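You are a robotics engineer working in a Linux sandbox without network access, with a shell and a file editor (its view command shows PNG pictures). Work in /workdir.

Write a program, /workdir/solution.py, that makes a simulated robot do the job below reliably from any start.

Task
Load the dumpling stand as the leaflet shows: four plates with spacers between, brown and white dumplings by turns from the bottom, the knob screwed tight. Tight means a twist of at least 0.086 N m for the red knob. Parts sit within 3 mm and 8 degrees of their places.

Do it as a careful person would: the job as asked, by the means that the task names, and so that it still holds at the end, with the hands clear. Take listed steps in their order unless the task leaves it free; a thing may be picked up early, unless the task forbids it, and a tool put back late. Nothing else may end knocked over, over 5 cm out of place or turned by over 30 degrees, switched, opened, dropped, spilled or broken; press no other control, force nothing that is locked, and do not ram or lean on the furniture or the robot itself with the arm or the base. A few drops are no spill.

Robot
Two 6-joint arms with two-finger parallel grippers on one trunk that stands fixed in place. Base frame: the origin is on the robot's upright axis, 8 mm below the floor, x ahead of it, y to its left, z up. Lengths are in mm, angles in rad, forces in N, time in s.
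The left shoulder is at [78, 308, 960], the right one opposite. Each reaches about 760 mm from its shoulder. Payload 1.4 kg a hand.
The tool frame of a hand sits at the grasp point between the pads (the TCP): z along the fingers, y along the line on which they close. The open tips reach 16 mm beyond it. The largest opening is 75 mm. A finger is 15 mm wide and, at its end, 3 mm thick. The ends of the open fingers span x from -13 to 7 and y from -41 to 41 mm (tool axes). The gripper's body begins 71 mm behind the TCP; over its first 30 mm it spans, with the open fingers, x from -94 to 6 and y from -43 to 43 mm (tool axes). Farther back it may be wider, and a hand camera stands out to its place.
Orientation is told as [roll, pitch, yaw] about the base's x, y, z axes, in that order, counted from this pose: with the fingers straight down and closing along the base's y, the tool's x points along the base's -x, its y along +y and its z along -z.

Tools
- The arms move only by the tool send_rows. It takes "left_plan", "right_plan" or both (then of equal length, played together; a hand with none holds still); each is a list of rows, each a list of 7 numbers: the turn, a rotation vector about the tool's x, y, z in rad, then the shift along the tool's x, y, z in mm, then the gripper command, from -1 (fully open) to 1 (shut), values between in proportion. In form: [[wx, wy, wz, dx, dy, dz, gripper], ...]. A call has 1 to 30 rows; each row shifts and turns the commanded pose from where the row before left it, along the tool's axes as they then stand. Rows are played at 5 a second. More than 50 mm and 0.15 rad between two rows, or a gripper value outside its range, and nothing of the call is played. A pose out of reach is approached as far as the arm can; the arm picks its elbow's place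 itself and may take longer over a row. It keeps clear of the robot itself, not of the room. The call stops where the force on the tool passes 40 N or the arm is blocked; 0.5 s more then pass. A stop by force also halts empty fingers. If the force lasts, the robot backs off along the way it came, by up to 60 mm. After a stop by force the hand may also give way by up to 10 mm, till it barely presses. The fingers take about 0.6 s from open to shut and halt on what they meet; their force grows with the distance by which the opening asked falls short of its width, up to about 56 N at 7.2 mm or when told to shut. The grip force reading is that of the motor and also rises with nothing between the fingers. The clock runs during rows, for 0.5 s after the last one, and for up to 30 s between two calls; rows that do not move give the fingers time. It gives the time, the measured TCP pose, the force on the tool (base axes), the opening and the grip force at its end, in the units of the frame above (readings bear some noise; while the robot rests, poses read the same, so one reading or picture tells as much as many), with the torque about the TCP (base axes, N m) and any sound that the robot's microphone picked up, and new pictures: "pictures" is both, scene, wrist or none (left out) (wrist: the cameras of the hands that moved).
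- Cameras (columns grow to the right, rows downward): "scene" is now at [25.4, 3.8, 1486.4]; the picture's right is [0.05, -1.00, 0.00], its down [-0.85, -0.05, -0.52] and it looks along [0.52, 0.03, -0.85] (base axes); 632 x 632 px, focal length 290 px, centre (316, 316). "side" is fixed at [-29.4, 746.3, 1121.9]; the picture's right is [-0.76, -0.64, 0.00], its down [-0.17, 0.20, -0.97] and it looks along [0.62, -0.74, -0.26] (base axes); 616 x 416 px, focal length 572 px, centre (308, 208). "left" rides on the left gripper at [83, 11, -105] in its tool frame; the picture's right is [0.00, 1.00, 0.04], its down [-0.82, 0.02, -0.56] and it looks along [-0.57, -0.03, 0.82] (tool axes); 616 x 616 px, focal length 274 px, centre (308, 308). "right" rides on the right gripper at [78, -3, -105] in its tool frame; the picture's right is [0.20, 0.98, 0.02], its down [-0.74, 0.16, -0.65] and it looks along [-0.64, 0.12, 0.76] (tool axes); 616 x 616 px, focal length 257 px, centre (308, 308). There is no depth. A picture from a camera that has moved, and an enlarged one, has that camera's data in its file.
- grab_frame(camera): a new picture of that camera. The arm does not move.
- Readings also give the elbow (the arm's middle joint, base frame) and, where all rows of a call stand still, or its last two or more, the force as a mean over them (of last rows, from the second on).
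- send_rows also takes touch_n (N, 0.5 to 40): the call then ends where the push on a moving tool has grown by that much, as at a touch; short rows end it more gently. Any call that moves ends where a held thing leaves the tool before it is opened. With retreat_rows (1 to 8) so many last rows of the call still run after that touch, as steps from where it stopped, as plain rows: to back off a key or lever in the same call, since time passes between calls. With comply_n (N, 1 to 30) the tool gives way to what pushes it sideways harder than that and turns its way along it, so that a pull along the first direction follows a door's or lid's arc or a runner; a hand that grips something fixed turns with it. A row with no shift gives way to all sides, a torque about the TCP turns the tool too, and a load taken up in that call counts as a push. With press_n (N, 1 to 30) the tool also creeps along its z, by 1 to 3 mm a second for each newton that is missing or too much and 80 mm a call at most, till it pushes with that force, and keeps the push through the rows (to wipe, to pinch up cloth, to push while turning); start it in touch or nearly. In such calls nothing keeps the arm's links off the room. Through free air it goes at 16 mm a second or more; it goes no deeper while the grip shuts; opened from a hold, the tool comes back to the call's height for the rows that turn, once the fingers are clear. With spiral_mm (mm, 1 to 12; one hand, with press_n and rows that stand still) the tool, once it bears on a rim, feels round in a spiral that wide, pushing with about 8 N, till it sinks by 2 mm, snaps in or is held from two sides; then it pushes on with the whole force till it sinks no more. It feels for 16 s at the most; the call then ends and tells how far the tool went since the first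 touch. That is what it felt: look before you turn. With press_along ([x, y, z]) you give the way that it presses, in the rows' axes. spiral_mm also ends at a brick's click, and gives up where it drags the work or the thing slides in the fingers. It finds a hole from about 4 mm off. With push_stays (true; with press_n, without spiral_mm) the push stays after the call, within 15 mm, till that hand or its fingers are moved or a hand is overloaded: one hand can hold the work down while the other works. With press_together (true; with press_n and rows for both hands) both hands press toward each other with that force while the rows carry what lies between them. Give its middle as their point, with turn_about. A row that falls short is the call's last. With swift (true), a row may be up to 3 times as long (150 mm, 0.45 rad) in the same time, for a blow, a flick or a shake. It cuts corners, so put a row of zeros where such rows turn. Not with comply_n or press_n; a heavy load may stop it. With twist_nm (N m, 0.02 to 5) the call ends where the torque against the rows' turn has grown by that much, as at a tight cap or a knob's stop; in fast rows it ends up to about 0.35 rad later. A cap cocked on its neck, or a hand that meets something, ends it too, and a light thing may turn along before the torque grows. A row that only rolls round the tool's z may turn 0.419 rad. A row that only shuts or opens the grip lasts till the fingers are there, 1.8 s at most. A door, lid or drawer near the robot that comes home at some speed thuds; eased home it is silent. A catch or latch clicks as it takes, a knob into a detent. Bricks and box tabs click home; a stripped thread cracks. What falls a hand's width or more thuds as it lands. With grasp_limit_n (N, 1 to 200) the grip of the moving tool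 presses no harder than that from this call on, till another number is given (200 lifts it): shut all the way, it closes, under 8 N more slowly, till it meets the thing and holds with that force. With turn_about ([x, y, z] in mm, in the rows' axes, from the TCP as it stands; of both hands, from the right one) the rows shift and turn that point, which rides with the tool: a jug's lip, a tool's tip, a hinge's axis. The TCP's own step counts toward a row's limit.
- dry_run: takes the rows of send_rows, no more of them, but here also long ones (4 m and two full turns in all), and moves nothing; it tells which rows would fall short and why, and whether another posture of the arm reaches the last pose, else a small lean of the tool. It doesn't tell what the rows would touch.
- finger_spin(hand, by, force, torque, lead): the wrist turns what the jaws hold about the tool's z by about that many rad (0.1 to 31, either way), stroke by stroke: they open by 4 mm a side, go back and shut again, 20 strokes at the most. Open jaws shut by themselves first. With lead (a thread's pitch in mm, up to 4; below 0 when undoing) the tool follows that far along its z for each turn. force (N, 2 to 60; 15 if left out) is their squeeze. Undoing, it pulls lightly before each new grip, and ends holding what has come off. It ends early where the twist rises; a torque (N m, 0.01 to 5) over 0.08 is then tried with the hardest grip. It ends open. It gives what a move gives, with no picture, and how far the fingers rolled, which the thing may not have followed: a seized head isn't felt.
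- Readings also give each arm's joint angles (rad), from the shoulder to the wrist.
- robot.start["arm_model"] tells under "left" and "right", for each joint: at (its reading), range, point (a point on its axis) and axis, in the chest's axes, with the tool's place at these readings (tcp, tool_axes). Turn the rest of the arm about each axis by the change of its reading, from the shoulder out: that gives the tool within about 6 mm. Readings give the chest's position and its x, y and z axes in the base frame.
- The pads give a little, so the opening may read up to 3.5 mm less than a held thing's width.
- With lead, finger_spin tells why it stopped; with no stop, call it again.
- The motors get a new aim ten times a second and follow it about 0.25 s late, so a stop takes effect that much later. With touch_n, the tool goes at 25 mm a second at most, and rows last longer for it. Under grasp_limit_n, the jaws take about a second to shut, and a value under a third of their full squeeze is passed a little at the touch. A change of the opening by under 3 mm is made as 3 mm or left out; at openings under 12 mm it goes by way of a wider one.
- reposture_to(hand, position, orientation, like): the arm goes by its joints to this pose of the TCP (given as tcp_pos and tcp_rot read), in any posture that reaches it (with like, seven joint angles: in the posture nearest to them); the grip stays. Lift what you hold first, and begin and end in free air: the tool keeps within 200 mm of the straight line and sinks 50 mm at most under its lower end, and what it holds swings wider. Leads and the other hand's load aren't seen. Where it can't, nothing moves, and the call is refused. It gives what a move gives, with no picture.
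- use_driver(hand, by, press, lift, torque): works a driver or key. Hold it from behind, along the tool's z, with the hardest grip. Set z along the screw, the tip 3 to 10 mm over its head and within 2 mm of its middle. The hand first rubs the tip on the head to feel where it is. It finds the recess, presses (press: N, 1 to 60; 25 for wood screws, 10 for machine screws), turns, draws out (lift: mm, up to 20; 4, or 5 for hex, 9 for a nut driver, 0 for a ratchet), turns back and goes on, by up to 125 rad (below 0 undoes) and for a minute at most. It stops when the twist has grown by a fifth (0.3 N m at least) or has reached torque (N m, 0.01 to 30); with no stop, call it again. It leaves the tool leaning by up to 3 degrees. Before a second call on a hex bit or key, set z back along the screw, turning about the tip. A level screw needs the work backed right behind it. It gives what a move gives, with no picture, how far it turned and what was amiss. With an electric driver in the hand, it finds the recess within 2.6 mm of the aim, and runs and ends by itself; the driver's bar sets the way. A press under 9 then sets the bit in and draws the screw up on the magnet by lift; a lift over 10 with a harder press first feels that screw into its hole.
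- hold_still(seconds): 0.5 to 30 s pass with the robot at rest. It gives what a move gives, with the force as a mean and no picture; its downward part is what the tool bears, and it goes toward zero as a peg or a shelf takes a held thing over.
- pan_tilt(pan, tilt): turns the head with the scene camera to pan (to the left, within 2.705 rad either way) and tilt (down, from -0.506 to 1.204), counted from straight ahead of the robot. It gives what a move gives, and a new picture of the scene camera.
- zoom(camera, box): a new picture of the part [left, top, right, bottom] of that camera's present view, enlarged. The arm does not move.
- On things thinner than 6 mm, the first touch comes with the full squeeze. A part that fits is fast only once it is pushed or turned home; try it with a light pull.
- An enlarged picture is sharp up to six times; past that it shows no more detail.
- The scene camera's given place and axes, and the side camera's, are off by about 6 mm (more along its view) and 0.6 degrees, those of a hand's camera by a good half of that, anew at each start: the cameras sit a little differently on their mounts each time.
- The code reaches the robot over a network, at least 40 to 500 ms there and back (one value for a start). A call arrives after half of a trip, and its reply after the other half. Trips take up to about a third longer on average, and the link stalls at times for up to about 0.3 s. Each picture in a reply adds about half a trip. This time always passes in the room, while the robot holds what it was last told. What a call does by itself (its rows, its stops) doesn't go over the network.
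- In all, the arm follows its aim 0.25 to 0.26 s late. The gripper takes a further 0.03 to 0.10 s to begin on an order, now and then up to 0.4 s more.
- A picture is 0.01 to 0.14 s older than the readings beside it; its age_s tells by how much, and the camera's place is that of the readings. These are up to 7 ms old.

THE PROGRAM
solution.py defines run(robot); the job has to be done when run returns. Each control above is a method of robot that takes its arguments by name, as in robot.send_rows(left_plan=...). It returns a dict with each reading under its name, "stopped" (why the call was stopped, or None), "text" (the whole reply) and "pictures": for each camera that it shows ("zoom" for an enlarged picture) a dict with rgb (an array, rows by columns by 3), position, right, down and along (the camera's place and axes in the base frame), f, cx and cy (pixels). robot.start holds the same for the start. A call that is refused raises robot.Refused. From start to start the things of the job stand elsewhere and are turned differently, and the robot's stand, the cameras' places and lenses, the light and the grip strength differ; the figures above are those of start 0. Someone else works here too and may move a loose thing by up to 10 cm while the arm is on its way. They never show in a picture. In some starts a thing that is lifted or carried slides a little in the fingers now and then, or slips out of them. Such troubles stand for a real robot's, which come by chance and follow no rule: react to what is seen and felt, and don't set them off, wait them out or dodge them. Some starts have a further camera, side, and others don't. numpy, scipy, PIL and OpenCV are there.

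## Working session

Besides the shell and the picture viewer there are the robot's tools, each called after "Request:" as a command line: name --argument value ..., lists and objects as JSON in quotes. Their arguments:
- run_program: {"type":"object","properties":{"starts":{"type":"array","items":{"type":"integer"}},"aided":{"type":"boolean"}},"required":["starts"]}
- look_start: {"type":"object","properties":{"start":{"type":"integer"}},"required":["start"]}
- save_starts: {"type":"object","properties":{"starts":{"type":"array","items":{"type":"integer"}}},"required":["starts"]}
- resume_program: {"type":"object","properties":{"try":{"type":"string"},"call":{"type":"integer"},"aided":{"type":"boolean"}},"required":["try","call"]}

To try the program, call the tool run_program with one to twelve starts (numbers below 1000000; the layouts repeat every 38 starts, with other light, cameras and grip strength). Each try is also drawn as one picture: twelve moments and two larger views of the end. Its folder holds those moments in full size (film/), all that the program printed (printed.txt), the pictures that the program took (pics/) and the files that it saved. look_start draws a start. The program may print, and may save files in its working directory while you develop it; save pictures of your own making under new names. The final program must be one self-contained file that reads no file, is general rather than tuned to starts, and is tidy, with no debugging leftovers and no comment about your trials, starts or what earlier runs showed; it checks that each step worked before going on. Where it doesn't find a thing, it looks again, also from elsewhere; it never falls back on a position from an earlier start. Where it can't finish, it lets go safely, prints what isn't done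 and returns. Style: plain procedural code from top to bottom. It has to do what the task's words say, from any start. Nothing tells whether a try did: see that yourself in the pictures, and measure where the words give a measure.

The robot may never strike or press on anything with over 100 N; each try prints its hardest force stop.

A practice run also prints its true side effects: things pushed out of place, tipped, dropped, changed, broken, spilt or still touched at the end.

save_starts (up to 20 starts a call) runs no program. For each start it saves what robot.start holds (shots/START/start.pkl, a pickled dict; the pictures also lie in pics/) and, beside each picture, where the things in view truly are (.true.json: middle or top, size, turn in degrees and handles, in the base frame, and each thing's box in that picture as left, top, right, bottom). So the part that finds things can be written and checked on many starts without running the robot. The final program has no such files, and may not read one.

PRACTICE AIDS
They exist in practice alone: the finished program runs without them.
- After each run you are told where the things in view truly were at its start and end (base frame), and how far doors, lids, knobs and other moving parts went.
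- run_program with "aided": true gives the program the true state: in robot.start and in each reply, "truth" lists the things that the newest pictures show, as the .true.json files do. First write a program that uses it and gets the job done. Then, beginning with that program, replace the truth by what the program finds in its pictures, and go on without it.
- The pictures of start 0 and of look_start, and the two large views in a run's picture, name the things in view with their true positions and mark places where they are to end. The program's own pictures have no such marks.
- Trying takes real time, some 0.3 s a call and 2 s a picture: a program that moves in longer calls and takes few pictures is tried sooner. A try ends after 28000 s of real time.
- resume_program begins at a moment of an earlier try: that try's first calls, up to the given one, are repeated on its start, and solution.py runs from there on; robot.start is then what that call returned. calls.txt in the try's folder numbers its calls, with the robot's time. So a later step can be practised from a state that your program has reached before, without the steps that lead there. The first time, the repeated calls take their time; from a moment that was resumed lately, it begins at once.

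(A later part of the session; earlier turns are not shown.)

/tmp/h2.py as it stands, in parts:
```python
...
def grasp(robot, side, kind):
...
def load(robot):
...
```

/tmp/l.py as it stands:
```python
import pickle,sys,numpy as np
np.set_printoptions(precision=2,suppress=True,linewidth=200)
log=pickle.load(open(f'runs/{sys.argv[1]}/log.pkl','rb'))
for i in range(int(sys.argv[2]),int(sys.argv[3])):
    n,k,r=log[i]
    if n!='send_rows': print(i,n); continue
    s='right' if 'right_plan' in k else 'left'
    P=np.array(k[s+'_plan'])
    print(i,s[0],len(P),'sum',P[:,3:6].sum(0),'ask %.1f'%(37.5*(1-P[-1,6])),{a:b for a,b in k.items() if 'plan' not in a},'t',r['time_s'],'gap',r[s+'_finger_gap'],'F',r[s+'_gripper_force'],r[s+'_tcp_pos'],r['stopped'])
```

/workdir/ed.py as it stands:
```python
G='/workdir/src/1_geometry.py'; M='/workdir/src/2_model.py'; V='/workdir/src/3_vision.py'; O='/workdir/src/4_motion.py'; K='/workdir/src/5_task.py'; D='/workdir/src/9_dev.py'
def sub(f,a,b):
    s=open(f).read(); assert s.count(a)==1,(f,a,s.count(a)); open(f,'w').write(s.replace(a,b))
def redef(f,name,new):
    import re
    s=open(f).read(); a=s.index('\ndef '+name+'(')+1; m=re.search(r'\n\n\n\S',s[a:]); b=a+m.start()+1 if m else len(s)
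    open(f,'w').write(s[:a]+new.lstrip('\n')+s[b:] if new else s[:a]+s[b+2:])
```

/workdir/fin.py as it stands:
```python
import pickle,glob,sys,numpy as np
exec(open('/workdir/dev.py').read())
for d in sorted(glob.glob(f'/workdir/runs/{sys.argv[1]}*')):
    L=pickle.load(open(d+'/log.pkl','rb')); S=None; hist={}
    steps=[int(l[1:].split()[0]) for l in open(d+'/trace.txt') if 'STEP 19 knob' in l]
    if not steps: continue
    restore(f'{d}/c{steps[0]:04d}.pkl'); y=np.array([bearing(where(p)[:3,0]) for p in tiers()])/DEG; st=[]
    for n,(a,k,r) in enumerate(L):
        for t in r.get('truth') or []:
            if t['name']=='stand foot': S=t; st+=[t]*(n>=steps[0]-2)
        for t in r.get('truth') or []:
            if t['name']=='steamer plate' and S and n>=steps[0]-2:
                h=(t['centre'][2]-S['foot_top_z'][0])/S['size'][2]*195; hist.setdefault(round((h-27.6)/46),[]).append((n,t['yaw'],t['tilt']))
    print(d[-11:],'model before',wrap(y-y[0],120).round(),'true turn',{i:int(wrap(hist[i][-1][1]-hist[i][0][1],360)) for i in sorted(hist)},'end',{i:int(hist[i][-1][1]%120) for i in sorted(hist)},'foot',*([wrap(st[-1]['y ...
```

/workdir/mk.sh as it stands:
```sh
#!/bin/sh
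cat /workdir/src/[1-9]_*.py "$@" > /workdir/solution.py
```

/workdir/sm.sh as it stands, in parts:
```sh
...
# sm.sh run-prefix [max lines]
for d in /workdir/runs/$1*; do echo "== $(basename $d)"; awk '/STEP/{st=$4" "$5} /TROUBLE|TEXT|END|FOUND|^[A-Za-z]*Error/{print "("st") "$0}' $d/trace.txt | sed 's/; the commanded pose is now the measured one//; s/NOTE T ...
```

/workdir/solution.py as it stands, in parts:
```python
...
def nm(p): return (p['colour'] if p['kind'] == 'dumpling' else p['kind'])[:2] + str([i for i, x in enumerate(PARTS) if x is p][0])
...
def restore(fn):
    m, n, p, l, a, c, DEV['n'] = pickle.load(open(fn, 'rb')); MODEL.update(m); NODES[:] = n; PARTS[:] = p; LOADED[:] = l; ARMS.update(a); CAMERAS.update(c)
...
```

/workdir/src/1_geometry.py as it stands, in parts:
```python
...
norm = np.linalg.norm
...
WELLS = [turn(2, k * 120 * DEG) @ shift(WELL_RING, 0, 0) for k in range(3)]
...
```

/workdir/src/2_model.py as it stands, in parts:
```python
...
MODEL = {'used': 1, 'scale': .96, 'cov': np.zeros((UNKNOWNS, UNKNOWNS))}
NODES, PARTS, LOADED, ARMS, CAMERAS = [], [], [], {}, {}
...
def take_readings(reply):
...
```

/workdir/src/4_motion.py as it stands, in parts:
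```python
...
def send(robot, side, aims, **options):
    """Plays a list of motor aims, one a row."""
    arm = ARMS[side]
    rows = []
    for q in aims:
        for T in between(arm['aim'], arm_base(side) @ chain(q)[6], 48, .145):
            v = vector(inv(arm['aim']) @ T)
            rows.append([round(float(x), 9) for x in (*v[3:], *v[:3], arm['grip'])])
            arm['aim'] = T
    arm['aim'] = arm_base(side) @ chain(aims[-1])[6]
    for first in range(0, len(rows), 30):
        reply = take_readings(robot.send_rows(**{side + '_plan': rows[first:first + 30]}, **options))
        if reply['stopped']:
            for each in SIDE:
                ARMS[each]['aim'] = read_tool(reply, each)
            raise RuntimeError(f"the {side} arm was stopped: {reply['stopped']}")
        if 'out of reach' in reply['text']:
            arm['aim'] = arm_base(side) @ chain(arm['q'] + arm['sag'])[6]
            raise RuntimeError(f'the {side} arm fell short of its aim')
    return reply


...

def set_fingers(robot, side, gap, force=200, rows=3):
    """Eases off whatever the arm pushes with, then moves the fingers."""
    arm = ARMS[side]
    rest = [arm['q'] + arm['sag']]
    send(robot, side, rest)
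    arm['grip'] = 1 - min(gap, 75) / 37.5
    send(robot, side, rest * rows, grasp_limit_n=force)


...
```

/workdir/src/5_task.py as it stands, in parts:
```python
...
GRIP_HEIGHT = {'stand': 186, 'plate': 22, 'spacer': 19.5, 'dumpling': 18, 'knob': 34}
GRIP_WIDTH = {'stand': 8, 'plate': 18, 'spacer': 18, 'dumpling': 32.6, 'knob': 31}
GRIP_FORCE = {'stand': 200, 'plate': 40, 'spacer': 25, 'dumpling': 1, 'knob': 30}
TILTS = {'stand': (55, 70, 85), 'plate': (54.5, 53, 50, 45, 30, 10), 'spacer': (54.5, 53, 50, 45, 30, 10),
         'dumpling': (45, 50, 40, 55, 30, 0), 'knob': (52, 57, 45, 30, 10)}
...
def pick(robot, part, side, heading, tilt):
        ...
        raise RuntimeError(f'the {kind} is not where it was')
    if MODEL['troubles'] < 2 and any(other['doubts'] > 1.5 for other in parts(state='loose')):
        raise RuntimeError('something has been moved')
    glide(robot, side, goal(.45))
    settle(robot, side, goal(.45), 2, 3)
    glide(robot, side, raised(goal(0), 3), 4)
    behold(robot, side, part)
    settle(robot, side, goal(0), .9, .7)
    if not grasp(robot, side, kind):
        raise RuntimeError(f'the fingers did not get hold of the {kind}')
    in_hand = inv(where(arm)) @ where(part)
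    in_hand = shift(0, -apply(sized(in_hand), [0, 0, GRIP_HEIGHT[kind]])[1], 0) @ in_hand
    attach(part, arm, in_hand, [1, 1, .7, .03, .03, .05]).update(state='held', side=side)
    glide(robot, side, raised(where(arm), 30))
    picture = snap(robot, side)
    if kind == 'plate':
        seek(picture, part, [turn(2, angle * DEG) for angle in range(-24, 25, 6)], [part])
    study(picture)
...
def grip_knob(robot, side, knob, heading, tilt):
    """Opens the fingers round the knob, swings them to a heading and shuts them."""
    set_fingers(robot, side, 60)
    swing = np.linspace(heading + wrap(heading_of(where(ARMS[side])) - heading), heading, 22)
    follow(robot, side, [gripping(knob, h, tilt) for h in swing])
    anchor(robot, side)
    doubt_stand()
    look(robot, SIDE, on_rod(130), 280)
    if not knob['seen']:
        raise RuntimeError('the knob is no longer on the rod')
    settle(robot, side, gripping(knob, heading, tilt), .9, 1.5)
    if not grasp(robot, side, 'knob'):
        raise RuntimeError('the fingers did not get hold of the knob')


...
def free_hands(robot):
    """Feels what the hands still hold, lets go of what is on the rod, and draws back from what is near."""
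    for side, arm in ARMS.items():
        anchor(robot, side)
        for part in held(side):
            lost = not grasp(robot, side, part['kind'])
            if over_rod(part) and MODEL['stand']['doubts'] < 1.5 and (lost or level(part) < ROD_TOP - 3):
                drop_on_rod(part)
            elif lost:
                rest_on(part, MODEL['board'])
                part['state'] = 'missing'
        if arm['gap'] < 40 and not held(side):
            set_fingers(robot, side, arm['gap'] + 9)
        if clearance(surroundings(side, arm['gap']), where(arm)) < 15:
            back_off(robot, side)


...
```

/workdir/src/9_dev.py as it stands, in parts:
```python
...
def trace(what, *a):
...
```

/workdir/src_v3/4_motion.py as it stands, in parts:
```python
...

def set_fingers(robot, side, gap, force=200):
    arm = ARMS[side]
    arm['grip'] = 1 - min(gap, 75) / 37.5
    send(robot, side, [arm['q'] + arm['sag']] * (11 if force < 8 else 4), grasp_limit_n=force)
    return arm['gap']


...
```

```bash
cd /workdir && cat > /tmp/d.py <<'EOF'
import pickle,glob,sys,numpy as np
A=[]
for d in sorted(glob.glob('runs/037*')):
    log=pickle.load(open(d+'/log.pkl','rb'))
    for i,(n,k,r) in enumerate(log):
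        if n=='send_rows' and k.get('grasp_limit_n',99)<5:
            s='right' if 'right_plan' in k else 'left'; P=np.array(k[s+'_plan'])
            if len(P)>5:
                w=37.5*(1-P[-1,6])+5; seq=[]
                for x in log[i:]:
                    if x[0]=='send_rows' and x[1].get('grasp_limit_n',1)>5: break
                    if x[0]=='send_rows': seq.append(x[2])
                g=np.array([x[s+'_finger_gap']-w for x in seq]); f=np.array([x[s+'_gripper_force'] for x in seq])
                if np.ptp(g)>.7: print(d[9:],i,' '.join(f'{a:.1f}/{b:.1f}' for a,b in zip(g[:11],f)))
                elif f.mean()<1.3: A.append((g[0],f[:3].mean(),f[3:6].mean(),f[-4:].mean(),seq[-1]['time_s']-seq[0]['time_s']))
A=np.array(A); print(len(A),A.mean(0),A[A[:,0]>.5].mean(0),(A[:,0]>.5).sum())
EOF
python3 /tmp/d.py; grep -ho "\(br\|wh\)[0-9]*\*:[0-9.]*/[0-9]*([^)]*)" runs/037*/trace.txt | sed 's/.*(//; s/[|)]/ /g' | awk '{d=sqrt($1*$1+$2*$2+$3*$3); if(d>2.2||$4>7) print}' | head -30
```

```text
start11 144 -0.5/0.7 -0.5/0.9 -0.5/1.2 -0.5/1.1 -0.5/1.0 -18.7/0.1 -30.2/0.0 -30.2/0.0 -30.2/0.0
start12 301 -0.1/1.4 -0.1/1.5 -0.1/1.5 -0.1/1.4 -0.1/1.7 -19.3/0.1 -30.5/7.8 -30.5/8.6 -30.5/8.0
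start16 91 2.4/0.4 2.4/0.1 2.4/0.7 2.4/0.8 2.4/0.8 -11.9/0.0 -31.8/16.5 -31.8/16.7 -31.8/16.4
start16 479 -5.3/7.3 -5.3/7.6 -8.4/9.6 -9.8/5.7 -9.8/6.2 -9.8/5.9 -9.8/5.9 -9.8/6.0 -9.5/6.1 -9.5/5.8 -9.5/5.8
start18 157 -5.5/0.0 -5.2/0.4 -9.7/5.3 -9.7/6.0 -9.7/5.1 -9.7/5.4 -9.7/5.4 -11.1/6.2 -10.8/6.8 -10.8/6.1 -10.8/6.1
start18 347 0.7/1.4 0.7/1.3 0.7/0.5 0.7/1.4 -20.5/0.1 -32.3/0.0 -32.3/0.0 -32.3/0.0
start18 378 -6.3/7.9 -6.0/7.9 -8.5/6.4 -8.2/5.7 -8.2/6.0 -8.2/6.4 -8.2/5.5 -8.2/6.3 -8.2/6.4 -8.2/5.9
start18 591 1.6/1.1 1.6/1.0 1.6/0.5 1.6/0.7 1.6/0.9 1.6/1.3 -2.3/6.0 -2.6/4.4 -2.6/4.3
start6 493 0.4/0.6 0.4/1.0 0.4/0.4 -1.0/1.2 -1.0/1.6 -1.0/1.4 -1.0/1.3 -1.0/0.7 -1.0/1.7 -1.0/2.3 -1.0/1.6
start7 255 -2.1/3.1 -2.1/3.3 -2.1/3.2 -6.7/17.7 -7.7/5.8 -7.4/5.3 -7.4/5.7 -7.4/5.5 -7.4/6.0 -7.4/5.3
48 [ 0.36752721  1.03611111  0.99444444  0.98958333 18.37916667] [ 1.29169137  0.90666667  0.86222222  0.86833333 18.54666667] 15
-2.0 -1.2 0.1 0.6 -0.1 
```

```bash
cd /workdir && for r in 037 019 017; do grep -H "TROUBLE" runs/${r}*/trace.txt | grep -i "held\|left the" | sed 's/runs.//; s/.trace.txt//; s/NOTE TROUBLE//; s/stopped in row//; s/; the commanded.*//; s/ arm was stopped//' | cut -c1-110; done; python3 /tmp/l.py 037_start11 147 151 | cut -c1-150; python3 /tmp/l.py 037_start18 350 354 | cut -c1-150; python3 /tmp/l.py 037_start18 594 603 | cut -c1-150
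```

```text
037_start11:[150 284s]  the right:  7 (right hand): the held thing left the tool
037_start12:[307 520s]  the right:  13 (right hand): the held thing left the tool
037_start16:[97 202s]  the right:  25 (right hand): the held thing left the tool
037_start16:[131 256s]  the held dumpling or the stand is not where it should be 
037_start18:[352 546s]  the right:  11 (right hand): the held thing left the tool
037_start6:[717 1303s]  the left:  6 (left hand): the held thing left the tool
037_start7:[429 658s]  the held plate or the stand is not where it should be 
019_start10:[148 282s]  the held plate or the stand is not where it should be 
019_start10:[202 388s]  the right:  3 (right hand): the held thing left the tool
019_start10:[220 431s]  the right:  3 (right hand): the held thing left the tool
019_start10:[239 476s]  the right:  3 (right hand): the held thing left the tool
019_start10:[301 595s]  the right:  3 (right hand): the held thing left the tool
019_start10:[319 638s]  the right:  3 (right hand): the held thing left the tool
019_start10:[339 684s]  the right:  3 (right hand): the held thing left the tool
019_start10:[384 774s]  the right:  3 (right hand): the held thing left the tool
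019_start10:[531 1037s]  the right:  3 (right hand): the held thing left the tool
019_start10:[751 1412s]  the held dumpling or the stand is not where it should be 
019_start11:[73 157s]  the right:  3 (right hand): the held thing left the tool
019_start11:[91 202s]  the right:  3 (right hand): the held thing left the tool
019_start11:[110 249s]  the right:  3 (right hand): the held thing left the tool
019_start11:[128 294s]  the right:  3 (right hand): the held thing left the tool
019_start11:[147 340s]  the right:  3 (right hand): the held thing left the tool
019_start11:[165 384s]  the right:  3 (right hand): the held thing left the tool
019_start11:[184 430s]  the right:  3 (right hand): the held thing left the tool
019_start11:[222 495s]  the held dumpling or the stand is not where it should be 
019_start12:[35 87s]  the left:  6 (left hand): the held thing left the tool
019_start12:[96 201s]  the right:  3 (right hand): the held thing left the tool
019_start12:[115 244s]  the right:  3 (right hand): the held thing left the tool
019_start12:[185 377s]  the right:  13 (right hand): the held thing left the tool
019_start12:[204 421s]  the right:  3 (right hand): the held thing left the tool
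019_start12:[223 465s]  the right:  3 (right hand): the held thing left the tool
019_start12:[244 511s]  the right:  3 (right hand): the held thing left the tool
019_start12:[262 555s]  the right:  3 (right hand): the held thing left the tool
019_start12:[284 602s]  the right:  6 (right hand): the held thing left the tool
019_start12:[559 1033s]  the right:  3 (right hand): the held thing left the tool
019_start12:[822 1453s]  the right:  3 (right hand): the held thing left the tool
019_start12:[840 1495s]  the right:  3 (right hand): the held thing left the tool
019_start12:[858 1538s]  the right:  3 (right hand): the held thing left the tool
019_start12:[876 1582s]  the right:  3 (right hand): the held thing left the tool
019_start12:[895 1626s]  the right:  3 (right hand): the held thing left the tool
019_start12:[913 1667s]  the right:  3 (right hand): the held thing left the tool
019_start12:[931 1708s]  the right:  3 (right hand): the held thing left the tool
019_start12:[988 1804s]  the held dumpling or the stand is not where it should be 
019_start14:[76 168s]  the right:  3 (right hand): the held thing left the tool
019_start14:[148 313s]  the right:  3 (right hand): the held thing left the tool
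019_start14:[196 409s]  the right:  3 (right hand): the held thing left the tool
019_start14:[360 695s]  the right:  3 (right hand): the held thing left the tool
019_start14:[431 838s]  the right:  3 (right hand): the held thing left the tool
019_start14:[449 885s]  the right:  3 (right hand): the held thing left the tool
019_start14:[657 1216s]  the right:  3 (right hand): the held thing left the tool
019_start14:[677 1264s]  the right:  3 (right hand): the held thing left the tool
019_start14:[695 1308s]  the right:  3 (right hand): the held thing left the tool
019_start14:[714 1355s]  the right:  3 (right hand): the held thing left the tool
019_start14:[733 1402s]  the right:  3 (right hand): the held thing left the tool
019_start14:[808 1550s]  the right:  1 (right hand): the held thing left the tool
019_start14:[865 1652s]  the right:  3 (right hand): the held thing left the tool
019_start16:[121 258s]  the right:  3 (right hand): the held thing left the tool
019_start16:[140 299s]  the right:  3 (right hand): the held thing left the tool
019_start16:[158 340s]  the right:  3 (right hand): the held thing left the tool
019_start16:[314 578s]  the right:  3 (right hand): the held thing left the tool
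019_start16:[333 620s]  the right:  3 (right hand): the held thing left the tool
019_start16:[352 663s]  the right:  3 (right hand): the held thing left the tool
019_start16:[410 769s]  the right:  3 (right hand): the held thing left the tool
019_start16:[428 810s]  the right:  3 (right hand): the held thing left the tool
019_start16:[448 853s]  the right:  3 (right hand): the held thing left the tool
019_start16:[494 937s]  the right:  3 (right hand): the held thing left the tool
019_start16:[495 938s]  the right:  1 (right hand): the held thing left the tool
019_start16:[514 980s]  the right:  3 (right hand): the held thing left the tool
019_start18:[112 190s]  the right:  3 (right hand): the held thing left the tool
019_start18:[130 233s]  the right:  3 (right hand): the held thing left the tool
019_start18:[150 276s]  the right:  3 (right hand): the held thing left the tool
019_start18:[170 321s]  the right:  3 (right hand): the held thing left the tool
019_start18:[257 474s]  the right:  3 (right hand): the held thing left the tool
019_start18:[277 516s]  the right:  3 (right hand): the held thing left the tool
019_start18:[298 561s]  the right:  3 (right hand): the held thing left the tool
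019_start19:[81 180s]  the right:  3 (right hand): the held thing left the tool
019_start19:[102 228s]  the right:  3 (right hand): the held thing left the tool
019_start19:[122 274s]  the right:  3 (right hand): the held thing left the tool
019_start19:[142 320s]  the right:  3 (right hand): the held thing left the tool
019_start19:[238 499s]  the right:  3 (right hand): the held thing left the tool
019_start2:[108 206s]  the right:  3 (right hand): the held thing left the tool
019_start2:[340 646s]  the right:  3 (right hand): the held thing left the tool
019_start2:[432 874s]  the right:  3 (right hand): the held thing left the tool
019_start2:[525 1062s]  the held dumpling or the stand is not where it should be 
019_start2:[543 1099s]  the held dumpling or the stand is not where it should be 
019_start2:[705 1398s]  the right:  3 (right hand): the held thing left the tool
019_start2:[728 1451s]  the right:  3 (right hand): the held thing left the tool
019_start2:[789 1580s]  the right:  3 (right hand): the held thing left the tool
019_start2:[812 1632s]  the right:  3 (right hand): the held thing left the tool
019_start2:[849 1723s]  the right:  3 (right hand): the held thing left the tool
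019_start2:[867 1768s]  the right:  3 (right hand): the held thing left the tool
019_start2:[921 1871s]  the right:  3 (right hand): the held thing left the tool
019_start2:[942 1921s]  the right:  3 (right hand): the held thing left the tool
019_start2:[961 1967s]  the right:  3 (right hand): the held thing left the tool
019_start2:[980 2013s]  the right:  3 (right hand): the held thing left the tool
019_start2:[1022 2112s]  the right:  3 (right hand): the held thing left the tool
019_start3:[111 216s]  the right:  3 (right hand): the held thing left the tool
019_start3:[130 259s]  the right:  3 (right hand): the held thing left the tool
019_start3:[181 349s]  the right:  3 (right hand): the held thing left the tool
019_start3:[299 539s]  the right:  3 (right hand): the held thing left the tool
019_start3:[360 653s]  the right:  3 (right hand): the held thing left the tool
019_start3:[406 737s]  the right:  3 (right hand): the held thing left the tool
019_start3:[425 779s]  the right:  3 (right hand): the held thing left the tool
019_start3:[443 821s]  the right:  3 (right hand): the held thing left the tool
019_start3:[461 861s]  the right:  3 (right hand): the held thing left the tool
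019_start3:[480 904s]  the right:  3 (right hand): the held thing left the tool
019_start3:[509 978s]  the right:  3 (right hand): the held thing left the tool
019_start6:[68 164s]  the right:  15 (right hand): the held thing left the tool
019_start6:[166 389s]  the right:  19 (right hand): the held thing left the tool
019_start6:[186 439s]  the right:  1 (right hand): the held thing left the tool
019_start6:[286 625s]  the right:  3 (right hand): the held thing left the tool
019_start6:[304 672s]  the right:  3 (right hand): the held thing left the tool
019_start6:[325 722s]  the right:  3 (right hand): the held thing left the tool
019_start6:[343 771s]  the right:  3 (right hand): the held thing left the tool
019_start6:[402 899s]  the right:  3 (right hand): the held thing left the tool
019_start6:[446 989s]  the right:  3 (right hand): the held thing left the tool
019_start7:[69 140s]  the right:  3 (right hand): the held thing left the tool
019_start7:[87 182s]  the right:  3 (right hand): the held thing left the tool
019_start7:[106 227s]  the right:  3 (right hand): the held thing left the tool
019_start7:[124 269s]  the right:  3 (right hand): the held thing left the tool
019_start7:[231 469s]  the right:  3 (right hand): the held thing left the tool
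019_start7:[260 524s]  the right:  2 (right hand): the held thing left the tool
019_start7:[264 534s]  the left:  26 (right hand): the held thing left the tool
019_start7:[266 536s]  the right:  3 (right hand): the held thing left the tool
019_start7:[268 537s]  the right:  2 (right hand): the held thing left the tool
019_start7:[270 539s]  the right:  1 (right hand): the held thing left the tool
019_start7:[272 540s]  the right:  1 (right hand): the held thing left the tool
019_start7:[273 542s]  the right:  1 (right hand): the held thing left the tool
019_start8:[179 342s]  the right:  1 (right hand): the held thing left the tool
019_start8:[487 881s]  the right:  3 (right hand): the held thing left the tool
019_start8:[636 1131s]  the right:  3 (right hand): the held thing left the tool
019_start8:[704 1264s]  the right:  3 (right hand): the held thing left the tool
017_start0:[380 662s]  the left:  5 (left hand): the held thing left the tool
017_start0:[584 1006s]  the left:  6 (left hand): the held thing left the tool
017_start13:[153 281s]  the right:  6 (right hand): the held thing left the tool
017_start6:[81 215s]  the left:  6 (left hand): the held thing left the tool
147 r 7 sum [-25.64   2.33 -23.98] ask 0.0 {} t 278.8 gap 30.4 F 1.1 [353.9, -400.2, 796.1] None
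148 grab_frame
149 l 5 sum [ 2.33 -3.8  -4.2 ] ask 75.0 {} t 281.1 gap 74.9 F 0.2 [474.4, 69.6, 1008.1] None
150 r 23 sum [-149.46  218.96  125.54] ask 0.0 {} t 283.5 gap 12.2 F 0.1 [395.5, -368.2, 850.4] stopped in row 7 (right hand): the held thing left the
350 r 6 sum [-31.37   4.16 -19.38] ask 0.0 {} t 542.3 gap 33.0 F 1.4 [518.6, -383.8, 805.3] None
351 grab_frame
352 r 26 sum [-63.89 334.15 -10.32] ask 0.0 {} t 545.8 gap 11.8 F 0.1 [524.1, -239.6, 864.3] stopped in row 11 (right hand): the held thing left the t
353 reposture_to
594 r 6 sum [-30.44   2.03 -23.68] ask 0.0 {} t 903.5 gap 33.9 F 0.7 [570.2, -276.9, 806.1] None
595 grab_frame
596 r 17 sum [-70.7  142.85 -74.24] ask 0.0 {} t 907.8 gap 33.9 F 0.9 [566.3, -103.3, 918.7] None
597 zoom
598 zoom
599 r 8 sum [25.42 -6.78 21.42] ask 0.0 {} t 910.4 gap 33.9 F 1.3 [567.7, -104.1, 891.3] None
600 zoom
601 zoom
602 r 2 sum [-1.9   0.72  3.3 ] ask 0.0 {} t 912.7 gap 30.0 F 6.0 [568.4, -102.7, 885.5] None
```

```bash
cd /workdir && cp -r src src_v4 && cat > /tmp/e.py <<'EOF'
from ed import *
redef(K,'grasp','''
def squeeze(robot, side):
    """The grip force as a mean of several readings, more of them if there is any."""
    readings = [ARMS[side]['squeeze']]
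    while len(readings) < (6 if max(readings) > TOUCH else 3):
        readings.append(take_readings(robot.hold_still(seconds=.5))[side + '_gripper_force'])
    trace('note', 'squeeze', ARMS[side]['gap'] - 34.5 * MODEL['scale'], readings)
    return np.mean(readings)


def pinch(robot, side, width):
    """Takes a soft part by one least step of the jaws. It begins just clear of the part, as else it would dent it."""
    arm = ARMS[side]
    rest = [arm['q'] + arm['sag']] * 3

    def ask(gap):
        arm['grip'] = 1 - gap / 37.5
        with contextlib.suppress(RuntimeError):
            send(robot, side, rest, grasp_limit_n=200)

    begin = width + 3.8
    for attempt in range(9):
        ask(begin + JAW_STEP)
        ask(arm['gap'] - .72 * JAW_STEP)
        clear = squeeze(robot, side) < TOUCH
        begin = arm['gap'] + (-1 if clear else 1)
        if clear:
            ask(arm['gap'] - .72 * JAW_STEP)
            if squeeze(robot, side) > GRIP_FORCE['dumpling'] - .025 * attempt:
                return True
    return False


def clamp(robot, side, kind):
    """Shuts the fingers on a hard part, a second time if a stop has halted them. Gives whether they hold it."""
    arm, width = ARMS[side], GRIP_WIDTH[kind] * MODEL['scale']
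    for _ in range(2):
        set_fingers(robot, side, 0, GRIP_FORCE[kind])
        trace('note', 'gap', arm['gap'], width, arm['squeeze'])
        if arm['gap'] < width + 3 or arm['squeeze'] > 1:
            return .7 * width < arm['gap'] < width + 3
        set_fingers(robot, side, max(width + 15, arm['gap'] + 4))
    return False
''')
sub(K,"'dumpling': 32.6,","'dumpling': 33.5,")
sub(K,"'dumpling': 1, 'knob': 30}\n","'dumpling': .88, 'knob': 30}\nJAW_STEP, TOUCH = 3, .22\n")
sub(K,"    if not grasp(robot, side, kind):\n","    if not (pinch(robot, side, width) if kind == 'dumpling' else clamp(robot, side, kind)):\n")
sub(K,"    if not grasp(robot, side, 'knob'):","    if not clamp(robot, side, 'knob'):")
sub(K,"            lost = not grasp(robot, side, part['kind'])\n","            lost = squeeze(robot, side) < TOUCH if part['kind'] == 'dumpling' else not clamp(robot, side, part['kind'])\n")
sub(O,"def set_fingers(robot, side, gap, force=200, rows=3):","def set_fingers(robot, side, gap, force=200):")
sub(O,"rest * rows,","rest * 3,")
EOF
PYTHONPATH=. python3 /tmp/e.py; grep -n "grasp(" src/*; cat tr.sh; grep -E "STEP|TROUBLE|NOTE (placed|final)" runs/037_start10/trace.txt | cut -c1-90 | awk '/final/{printf "%s %s %s %s %s| ",$5,$6,$7,$8,$9; next} /placed/{printf "%s %s %s\n",$5,$6,$7; next} {printf "%s %s %s %s ",$1,$3,$4,$5}' | paste -sd';' | cut -c1-2500; python3 fin.py 037_start10
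```

```text
#!/bin/bash
# tr.sh run from to [exclude-regex]
awk -v a=$2 -v b=$3 '{ if (match($0,/^\[[0-9]+/)) n=substr($0,2,RLENGTH-1)+0; if (n>=a && n<=b) print }' /workdir/runs/$1/trace.txt | grep -v -E "taken|joints allow|${4:-@@@}" | cut -c1-${W:-170}
[1 STEP 0 [] [6 STEP 0 [] [26 STEP 0 plate True [0.11 0.28];[84 STEP 1 dumpling True 0.54 3.36;[117 STEP 2 dumpling True 0.55 3.38;[161 STEP 3 dumpling True 0.71 3.23;[193 STEP 4 spacer [199 NOTE TROUBLE something [199 STEP 4 spacer True [-0.05 -0.51];[244 STEP 5 plate True [0.28 0.3;[280 STEP 6 dumpling True 0.22 3.38;[310 STEP 7 dumpling True 0.49 3.22;[350 STEP 8 dumpling True 0.71 3.18;[379 STEP 9 spacer True [-0.22 -0.33];[412 STEP 10 plate True [0.18 0.42];[447 STEP 11 dumpling True 1.07 3.18;[479 STEP 12 dumpling True 0.34 3.22;[524 STEP 13 dumpling True 1.39 3.23;[552 STEP 14 spacer True [0.1 0.31];[584 STEP 15 plate True [-0.18 0.39];[615 STEP 16 dumpling True 1.07 3.25;[646 STEP 17 dumpling True 0.55 3.23;[697 STEP 18 dumpling True 0.28 3.37;[725 STEP 19 knob True [ -0.05;[763 STEP 20 0 [776 STEP 20 1 [789 STEP 20 2 [802 STEP 20 3 [818 STEP 20 4 [831 STEP 20 5 [844 STEP 20 6 [857 STEP 20 7 [872 STEP 20 8 [885 STEP 20 9 [898 STEP 20 10 [911 STEP 20 11 [927 STEP 20 12 [940 STEP 20 13 [953 STEP 20 14 [966 STEP 20 15 [993 STEP 20 16 [1020 STEP 20 17 [1029 STEP 20 [] pl0 True 0.00 0.43 0.16| br6 False 0.00 0.64 0.47| br10 True 0.00 0.41 0.31| br5 True 0.00 1.15 0.51| sp19 False 0.00 0.38 0.29| pl1 True 0.00 0.30 0.21| wh15 False 0.00 1.07 0.48| wh16 True 0.00 0.75 0.23| wh12 True 0.00 1.42 0.92| sp20 False 0.00 0.40 0.54| pl3 True 0.00 0.16 0.23| br8 False 0.00 3.42 0.24| br9 True 0.00 0.66 0.60| br7 True 0.00 1.41 1.14| sp18 False 0.00 0.35 0.10| pl2 True 0.00 0.79 0.26| wh11 True 0.00 1.05 0.51| wh13 True 0.00 0.24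 0.52| wh14 True 0.00 0.24 1.38| kn17 True 0.00 0.39 0.16| 
037_start10 model before [ 0. -3. -4.  2.] true turn {1: -14, 2: -15, 3: -15} end {1: 117, 2: 116, 3: 1} foot -14.0 [1. 7. 0.]
```

```bash
cd /workdir && cat > /tmp/o.py <<'EOF'
import pickle,glob,sys,numpy as np
sys.path.insert(0,'.')
import solution as S
for d in sorted(glob.glob(f'runs/{sys.argv[1]}')):
    H={}
    for f in sorted(glob.glob(d+'/c[0-9]*.pkl')):
        S.restore(f)
        for i,p in enumerate(S.LOADED):
            if p['kind']=='dumpling':
                W=S.WELLS[p['well']]; v=p['pose'][:2,3]-S.MODEL['scale']*W[:2,3]; u=W[:2,3]/np.linalg.norm(W[:2,3])
                H.setdefault((i,S.nm(p)),[]).append((int(f[-8:-4]),v@u,u[0]*v[1]-u[1]*v[0]))
    for k,v in H.items():
        v=np.array(v)
        if np.hypot(*v[:,1:].T).max()>float(sys.argv[2]):
            o=[v[0]]+[b for a,b in zip(v,v[1:]) if np.hypot(*(b-a)[1:])>.5]+[v[-1]]
            print(d[5:],k,*['%d:(%.1f,%.1f)'%tuple(x) for x in o])
EOF
./mk.sh; python3 /tmp/o.py '037*' 1.8; sed -n 140,212p src/1_geometry.py
```

```text
037_start10 (11, 'br8') 479:(0.7,0.8) 524:(0.7,2.4) 1029:(0.8,3.3)
037_start11 (3, 'br7') 192:(-0.5,0.3) 593:(-0.8,0.7) 1004:(-1.0,0.9)
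037_start11 (6, 'wh13') 289:(0.8,0.6) 335:(1.1,1.2) 1004:(1.2,1.9)
037_start11 (8, 'wh11') 365:(-0.8,0.6) 1004:(-1.6,0.4)
037_start12 (1, 'br10') 95:(-1.5,1.2) 1036:(-1.8,1.3)
037_start12 (6, 'wh12') 277:(-0.5,1.2) 1036:(-0.5,1.7)
037_start14 (1, 'br7') 103:(1.4,-0.1) 165:(0.8,0.1) 193:(1.2,-0.4) 722:(1.2,-0.4) 722:(1.2,-0.4)
037_start14 (3, 'br5') 193:(1.1,-1.2) 722:(0.2,-0.3)
037_start14 (13, 'br10') 572:(1.4,-0.4) 722:(2.1,-0.6)
037_start16 (1, 'br8') 156:(0.9,0.7) 544:(0.8,1.8) 608:(0.5,0.9) 784:(0.8,0.4) 1074:(0.8,0.4)
037_start16 (11, 'br9') 501:(-0.4,-0.5) 544:(-0.9,0.3) 1074:(-1.7,1.8)
037_start19 (6, 'wh16') 301:(0.5,0.3) 347:(1.1,1.3) 1058:(1.2,1.2)
037_start19 (8, 'wh11') 375:(-0.8,0.6) 1058:(-1.3,0.7)
037_start19 (11, 'br7') 472:(1.1,0.8) 519:(1.4,1.6) 1058:(1.5,1.9)
037_start19 (16, 'wh13') 644:(1.7,0.7) 687:(2.0,1.5) 1058:(2.1,1.8)
037_start2 (6, 'wh16') 310:(0.8,0.7) 354:(1.1,1.4) 1019:(1.1,1.7)
037_start2 (11, 'br7') 492:(1.0,0.6) 539:(1.0,1.3) 1019:(1.1,1.1)
037_start6 (6, 'wh14') 290:(0.0,-0.1) 339:(0.2,0.8) 1055:(0.2,2.1)
037_start7 (6, 'wh15') 275:(0.4,1.0) 325:(0.1,1.6) 1143:(0.2,2.7)
037_start8 (7, 'wh14') 393:(-0.6,1.2) 1090:(-0.9,1.6)
    origins = np.array([F[:3, 3] for F in frames[:6]])
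    axes = np.array([F[:3, axis] for F, axis in zip(frames, JOINT_AXES)])
    for joint, mass, centre in ((1, 1.3, (0, 0, 132)), (2, .95, (122, 0, 30)), (3, .83, (70, 0, 30)),
                                (5, .6, (81, 0, 0))):
        lever = apply(frames[joint], centre) - origins
        torques[:joint + 1] += (9.81e-3 * mass * (lever[:, 0] * axes[:, 1] - lever[:, 1] * axes[:, 0]))[:joint + 1]
    return torques


# ---------------------------------------------------------------- shapes at full size

ROD_TOP, COLLAR_TOP, WELL_RING, WELL_FLOOR, TRAY_FLOOR, TRAY_RIM = 195, 15.6, 40, 2.8, 4, 14
HEIGHT = {'stand': ROD_TOP, 'plate': 24, 'spacer': 22, 'knob': 42.2, 'dumpling': 36.6}
RADIUS = {'stand': 56.5, 'plate': 69, 'spacer': 9, 'knob': 15.5, 'dumpling': 18}
MIDDLE = {'stand': 6, 'plate': 11, 'spacer': 11, 'knob': 23, 'dumpling': 14}
ROUGHNESS = {'stand': .15, 'plate': .2, 'spacer': .15, 'knob': .45, 'dumpling': .55}
WELLS = [turn(2, k * 120 * DEG) @ shift(WELL_RING, 0, 0) for k in range(3)]

# Turned profiles as (radius, height, mark). A ring marked 1 shows as a silhouette, 2 as a ridge, 3 as a groove.
BUN = [(0, 0, 0), (13, 0, 1), (16.1, 3.1, 1), (17.8, 8.3, 1), (18, 14.5, 1), (15.5, 20.7, 1), (10.5, 27, 1),
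       (4.4, 32.1, 1), (1.4, 36.6, 1), (0, 36.6, 0)]
PROFILES = {
    'stand': [((0, 0, 0), [(0, 0, 0), (56.5, 0, 1), (56.5, 6.3, 2), (13, 8.5, 3), (11.1, 15.6, 2), (4, 15.6, 0),
                           (4, 191, 1), (2, 195, 1), (0, 195, 0)])],
    'plate': [((0, 0, 0), [(0, 10, 0), (69, 10, 0), (69, 11, 2), (9, 11, 0), (9, 23.7, 2), (4.6, 24, 2),
                           (4.6, 23.9, 0)])]
    + [(well[:3, 3], [(26, 11, 0), (24, 11, 2), (15, WELL_FLOOR, 3), (0, WELL_FLOOR, 0)]) for well in WELLS],
    'spacer': [((0, 0, 0), [(0, 0, 0), (9, .3, 1), (9, 21.7, 2), (4.6, 22, 2), (4.6, 21.9, 0)])],
    'knob': [((0, 0, 0), [(0, 0, 0), (11, 0, 1), (11, 23, 0), (15.5, 26, 1), (15.5, 38.7, 1), (12.2, 42.2, 1),
                          (0, 42.2, 0)])],
    'dumpling': [((0, 0, 0), BUN)],
}


def rings(profile):
    """Points on circles round the z axis."""
    return np.array([(r * np.cos(a), r * np.sin(a), z) for r, z, *_ in profile
                     for a in np.linspace(0, 2 * np.pi, int(8 + r / 2), endpoint=False)])


def solid(points):
    """A convex body: its corners, its face planes and a ball round it."""
    points = np.array(points, float)
    hull = ConvexHull(points)
    centre = (points.min(0) + points.max(0)) / 2
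    return {'corners': points[hull.vertices], 'planes': np.unique(hull.equations.round(3), axis=0),
            'centre': centre, 'reach': norm(points - centre, axis=1).max()}


def box(xs, ys, zs):
    return solid(list(itertools.product(xs, ys, zs)))


def cylinder(r, low, high):
    return solid(rings([(r, low), (r, high)]))


SOLIDS = {
    'stand': [cylinder(56.5, 0, 6.3), cylinder(11.5, 0, COLLAR_TOP), cylinder(4, 0, 193)],
    'plate': [cylinder(69, 9.5, 11), cylinder(9, 0, 24)]
    + [solid(apply(well, rings([(16, 2), (24, 10)]))) for well in WELLS],
    'spacer': [cylinder(9, 0, 22)],
    'knob': [cylinder(11, 0, 26), solid(rings([(11, 23), (15.5, 26), (15.5, 38.7), (12.2, 42.2)]))],
    'dumpling': [solid(rings([(13, 0), (18, 7), (17.5, 17), (1, 36.6)]))],
}
SKINS = {
    'stand': rings([(56.5, 6.3), (35, 7), (12, COLLAR_TOP)] + [(4, z) for z in range(27, ROD_TOP + 1, 8)]),
    'plate': np.vstack([rings([(69, 11), (9, 18), (9, 24)])] + [apply(well, rings([(24, 11)])) for well in WELLS]),
    'spacer': rings([(9, 8), (9, 15), (9, 22)]),
    'knob': rings([(11, 0), (11, 12), (15.5, 26), (15.5, 38.7), (12, 42.2)]),
    'dumpling': rings(BUN[1:-1]),
}
```

```bash
cd /workdir && cat > fin2.py <<'EOF'
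import pickle,glob,sys,numpy as np
for d in sorted(glob.glob(f'runs/{sys.argv[1]}*')):
    log=pickle.load(open(d+'/log.pkl','rb'))
    T={}
    for n,k,r in log[-int(sys.argv[2]) if len(sys.argv)>2 else -12:]:
        for t in r.get('truth') or []: T[t['name'],tuple(t['centre'])]=t
    P=sorted([t for t in T.values() if 'plate' in t['name']],key=lambda t:t['centre'][2]); o=[]
    for p in P:
        s=max(p['size'][:2])/138; c=np.array(p['centre']); q=[]
        for t in T.values():
            v=np.array(t['centre'])-c
            if 'dumpling' in t['name'] and 0<v[2]<20 and np.hypot(*v[:2])<70:
                a=(np.degrees(np.arctan2(v[1],v[0]))-p['yaw']+60)%120-60
                q.append('(%.1f %.1f%s)'%(np.hypot(*v[:2])-40*s,np.radians(a)*40*s,' T%d'%t['tilt'] if t['tilt']>1 else ''))
        o.append('%d:'%(p['yaw']%120)+''.join(q))
    print(d[5:],*o)
EOF
python3 fin2.py 037
```

```text
037_start10 117:(-1.0 18.3)(-2.0 18.2) 117:(-1.0 18.3)(-2.0 18.2) 116:(1.1 18.1)(-0.4 21.6)(-0.7 21.0)(0.1 18.0)(0.1 22.5)(-0.2 20.2) 116:(1.0 19.1)(0.5 21.1)(-1.6 20.5)(0.0 19.0)(1.0 22.0)(-1.0 19.6) 1:(0.1 19.2)(-1.7 19.6)(0.6 20.1)(-0.4 19.2) 1:(-0.7 19.8)(-0.9 20.1)(-0.2 20.6)(0.5 19.7)
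037_start11 103:(-1.2 20.7)(-1.9 20.7)(-0.8 20.6) 103:(1.0 21.2) 100:(-0.6 19.8)(0.0 20.1)(1.6 21.1)
037_start12 114:(-1.9 21.4)(0.1 18.8)(-0.5 19.6) 112: 111:(0.7 20.0)(-0.2 19.6)(0.6 19.0)
037_start14 106: 108:(-0.2 20.5)(-0.1 22.0)(2.8 20.2)(1.9 20.0) 118:(0.3 21.5)(-0.7 20.4)(-0.2 22.4)(-0.7 20.4 T2)(-0.2 22.4 T2)(-0.7 20.4 T4)(-0.2 22.4 T4)(0.7 22.9 T4)(0.2 23.8 T4)(-1.5 20.9 T4) 117:(0.8 21.4)(-0.2 22.0)(0.3 22.2)(-0.2 22.0 T2)(0.3 22.2 T2)(-0.2 22.0 T4)(0.3 22.2 T4)(1.2 22.7 T4)(0.7 23.6 T4)(-1.1 22.5 T4) 117:(0.3 22.2)(-0.7 21.1)(-0.2 23.1)(-0.7 21.1 T2)(-0.2 23.1 T2)(-0.7 21.1 T4)(-0.2 23.1 T4)(0.7 23.6 T4)(0.2 24.4 T4)(-1.5 21.6 T4)
037_start16 2:(-0.4 18.3)(1.1 21.3)(0.0 18.9) 2:(0.6 18.3)(0.5 20.4)(-0.5 19.8) 0:(-1.4 19.6)(-2.4 19.6) 119:(-1.4 20.3)(0.0 21.6)(-0.3 19.6)(0.2 18.8) 119:(-0.4 20.3)(-0.5 20.8)(-0.8 20.5)(-0.3 19.6)
037_start18 85:(-0.8 21.4)(-0.6 21.2)(-0.3 20.3)(0.1 21.0) 84:(-0.8 22.1)(0.6 20.0)(0.3 20.2)(0.3 20.2)(0.1 21.7)(-0.5 20.9) 84:(-1.2 21.2)(1.6 20.1)(-0.3 21.0)(-0.3 21.0)(-0.3 20.8)(0.5 21.0) 86:(-0.0 21.0)(-0.9 20.4) 86:(-0.0 21.0)(-0.9 20.4)
037_start19 115:(0.7 19.9)(-0.2 18.8)(-0.8 19.6) 115:(-0.3 19.8)(0.2 19.7)(-0.2 18.8) 114:(0.6 21.3)(-1.3 20.4)(0.9 21.4) 114:(0.6 21.3)(-1.3 20.4)(0.9 21.4) 117:
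037_start2 101:(-1.0 21.2)(0.8 21.7)(0.4 20.1) 99:(0.7 20.5)(1.0 22.1)(-0.2 20.2) 100:(0.2 20.2)(1.0 21.4)(-1.8 21.1)
037_start3 1:(1.1 20.8)(0.2 19.7) 1:(-0.8 19.7)(1.5 19.5)(0.2 18.7) 1:(-0.4 21.1)
037_start6 108:(0.2 19.6)(-1.6 20.0)(-0.7 20.3) 107:(-0.6 19.0)(0.3 20.7) 108:(0.3 20.0)(-0.1 19.9)(0.2 19.6)
037_start7 99:(-0.8 20.2)(0.0 21.2)(-0.9 20.4)(-0.6 20.4) 98:(0.4 20.5) 97:(0.2 21.1)(-0.2 19.9)(-0.1 18.4)
037_start8 105:(-2.5 23.7 T2)(2.1 20.4 T2)(-3.3 23.0 T2)(-1.2 22.1)(-0.5 18.6) 105:(-1.2 22.1 T2)(0.1 19.9 T2)(-1.9 21.4 T2)(0.2 20.6)(-2.4 17.9) 105:(-0.5 22.8 T2)(0.4 18.9 T2)(-1.2 22.1 T2)(0.9 21.3)(-2.1 16.9) 104:(1.6 22.9 T2)(0.2 18.0 T2)(-2.6 22.8 T2)(-2.7 19.6)(-0.8 22.4)(0.9 20.6) 103:(-1.1 21.9 T2)(-0.1 21.8 T2)(0.2 22.0 T2)(-5.2 18.2)(-0.8 26.3)(3.8 20.1) 107:(-0.5 21.4 T2)(5.1 18.6) 107:(-3.8 24.0 T2)(1.6 20.6)
```

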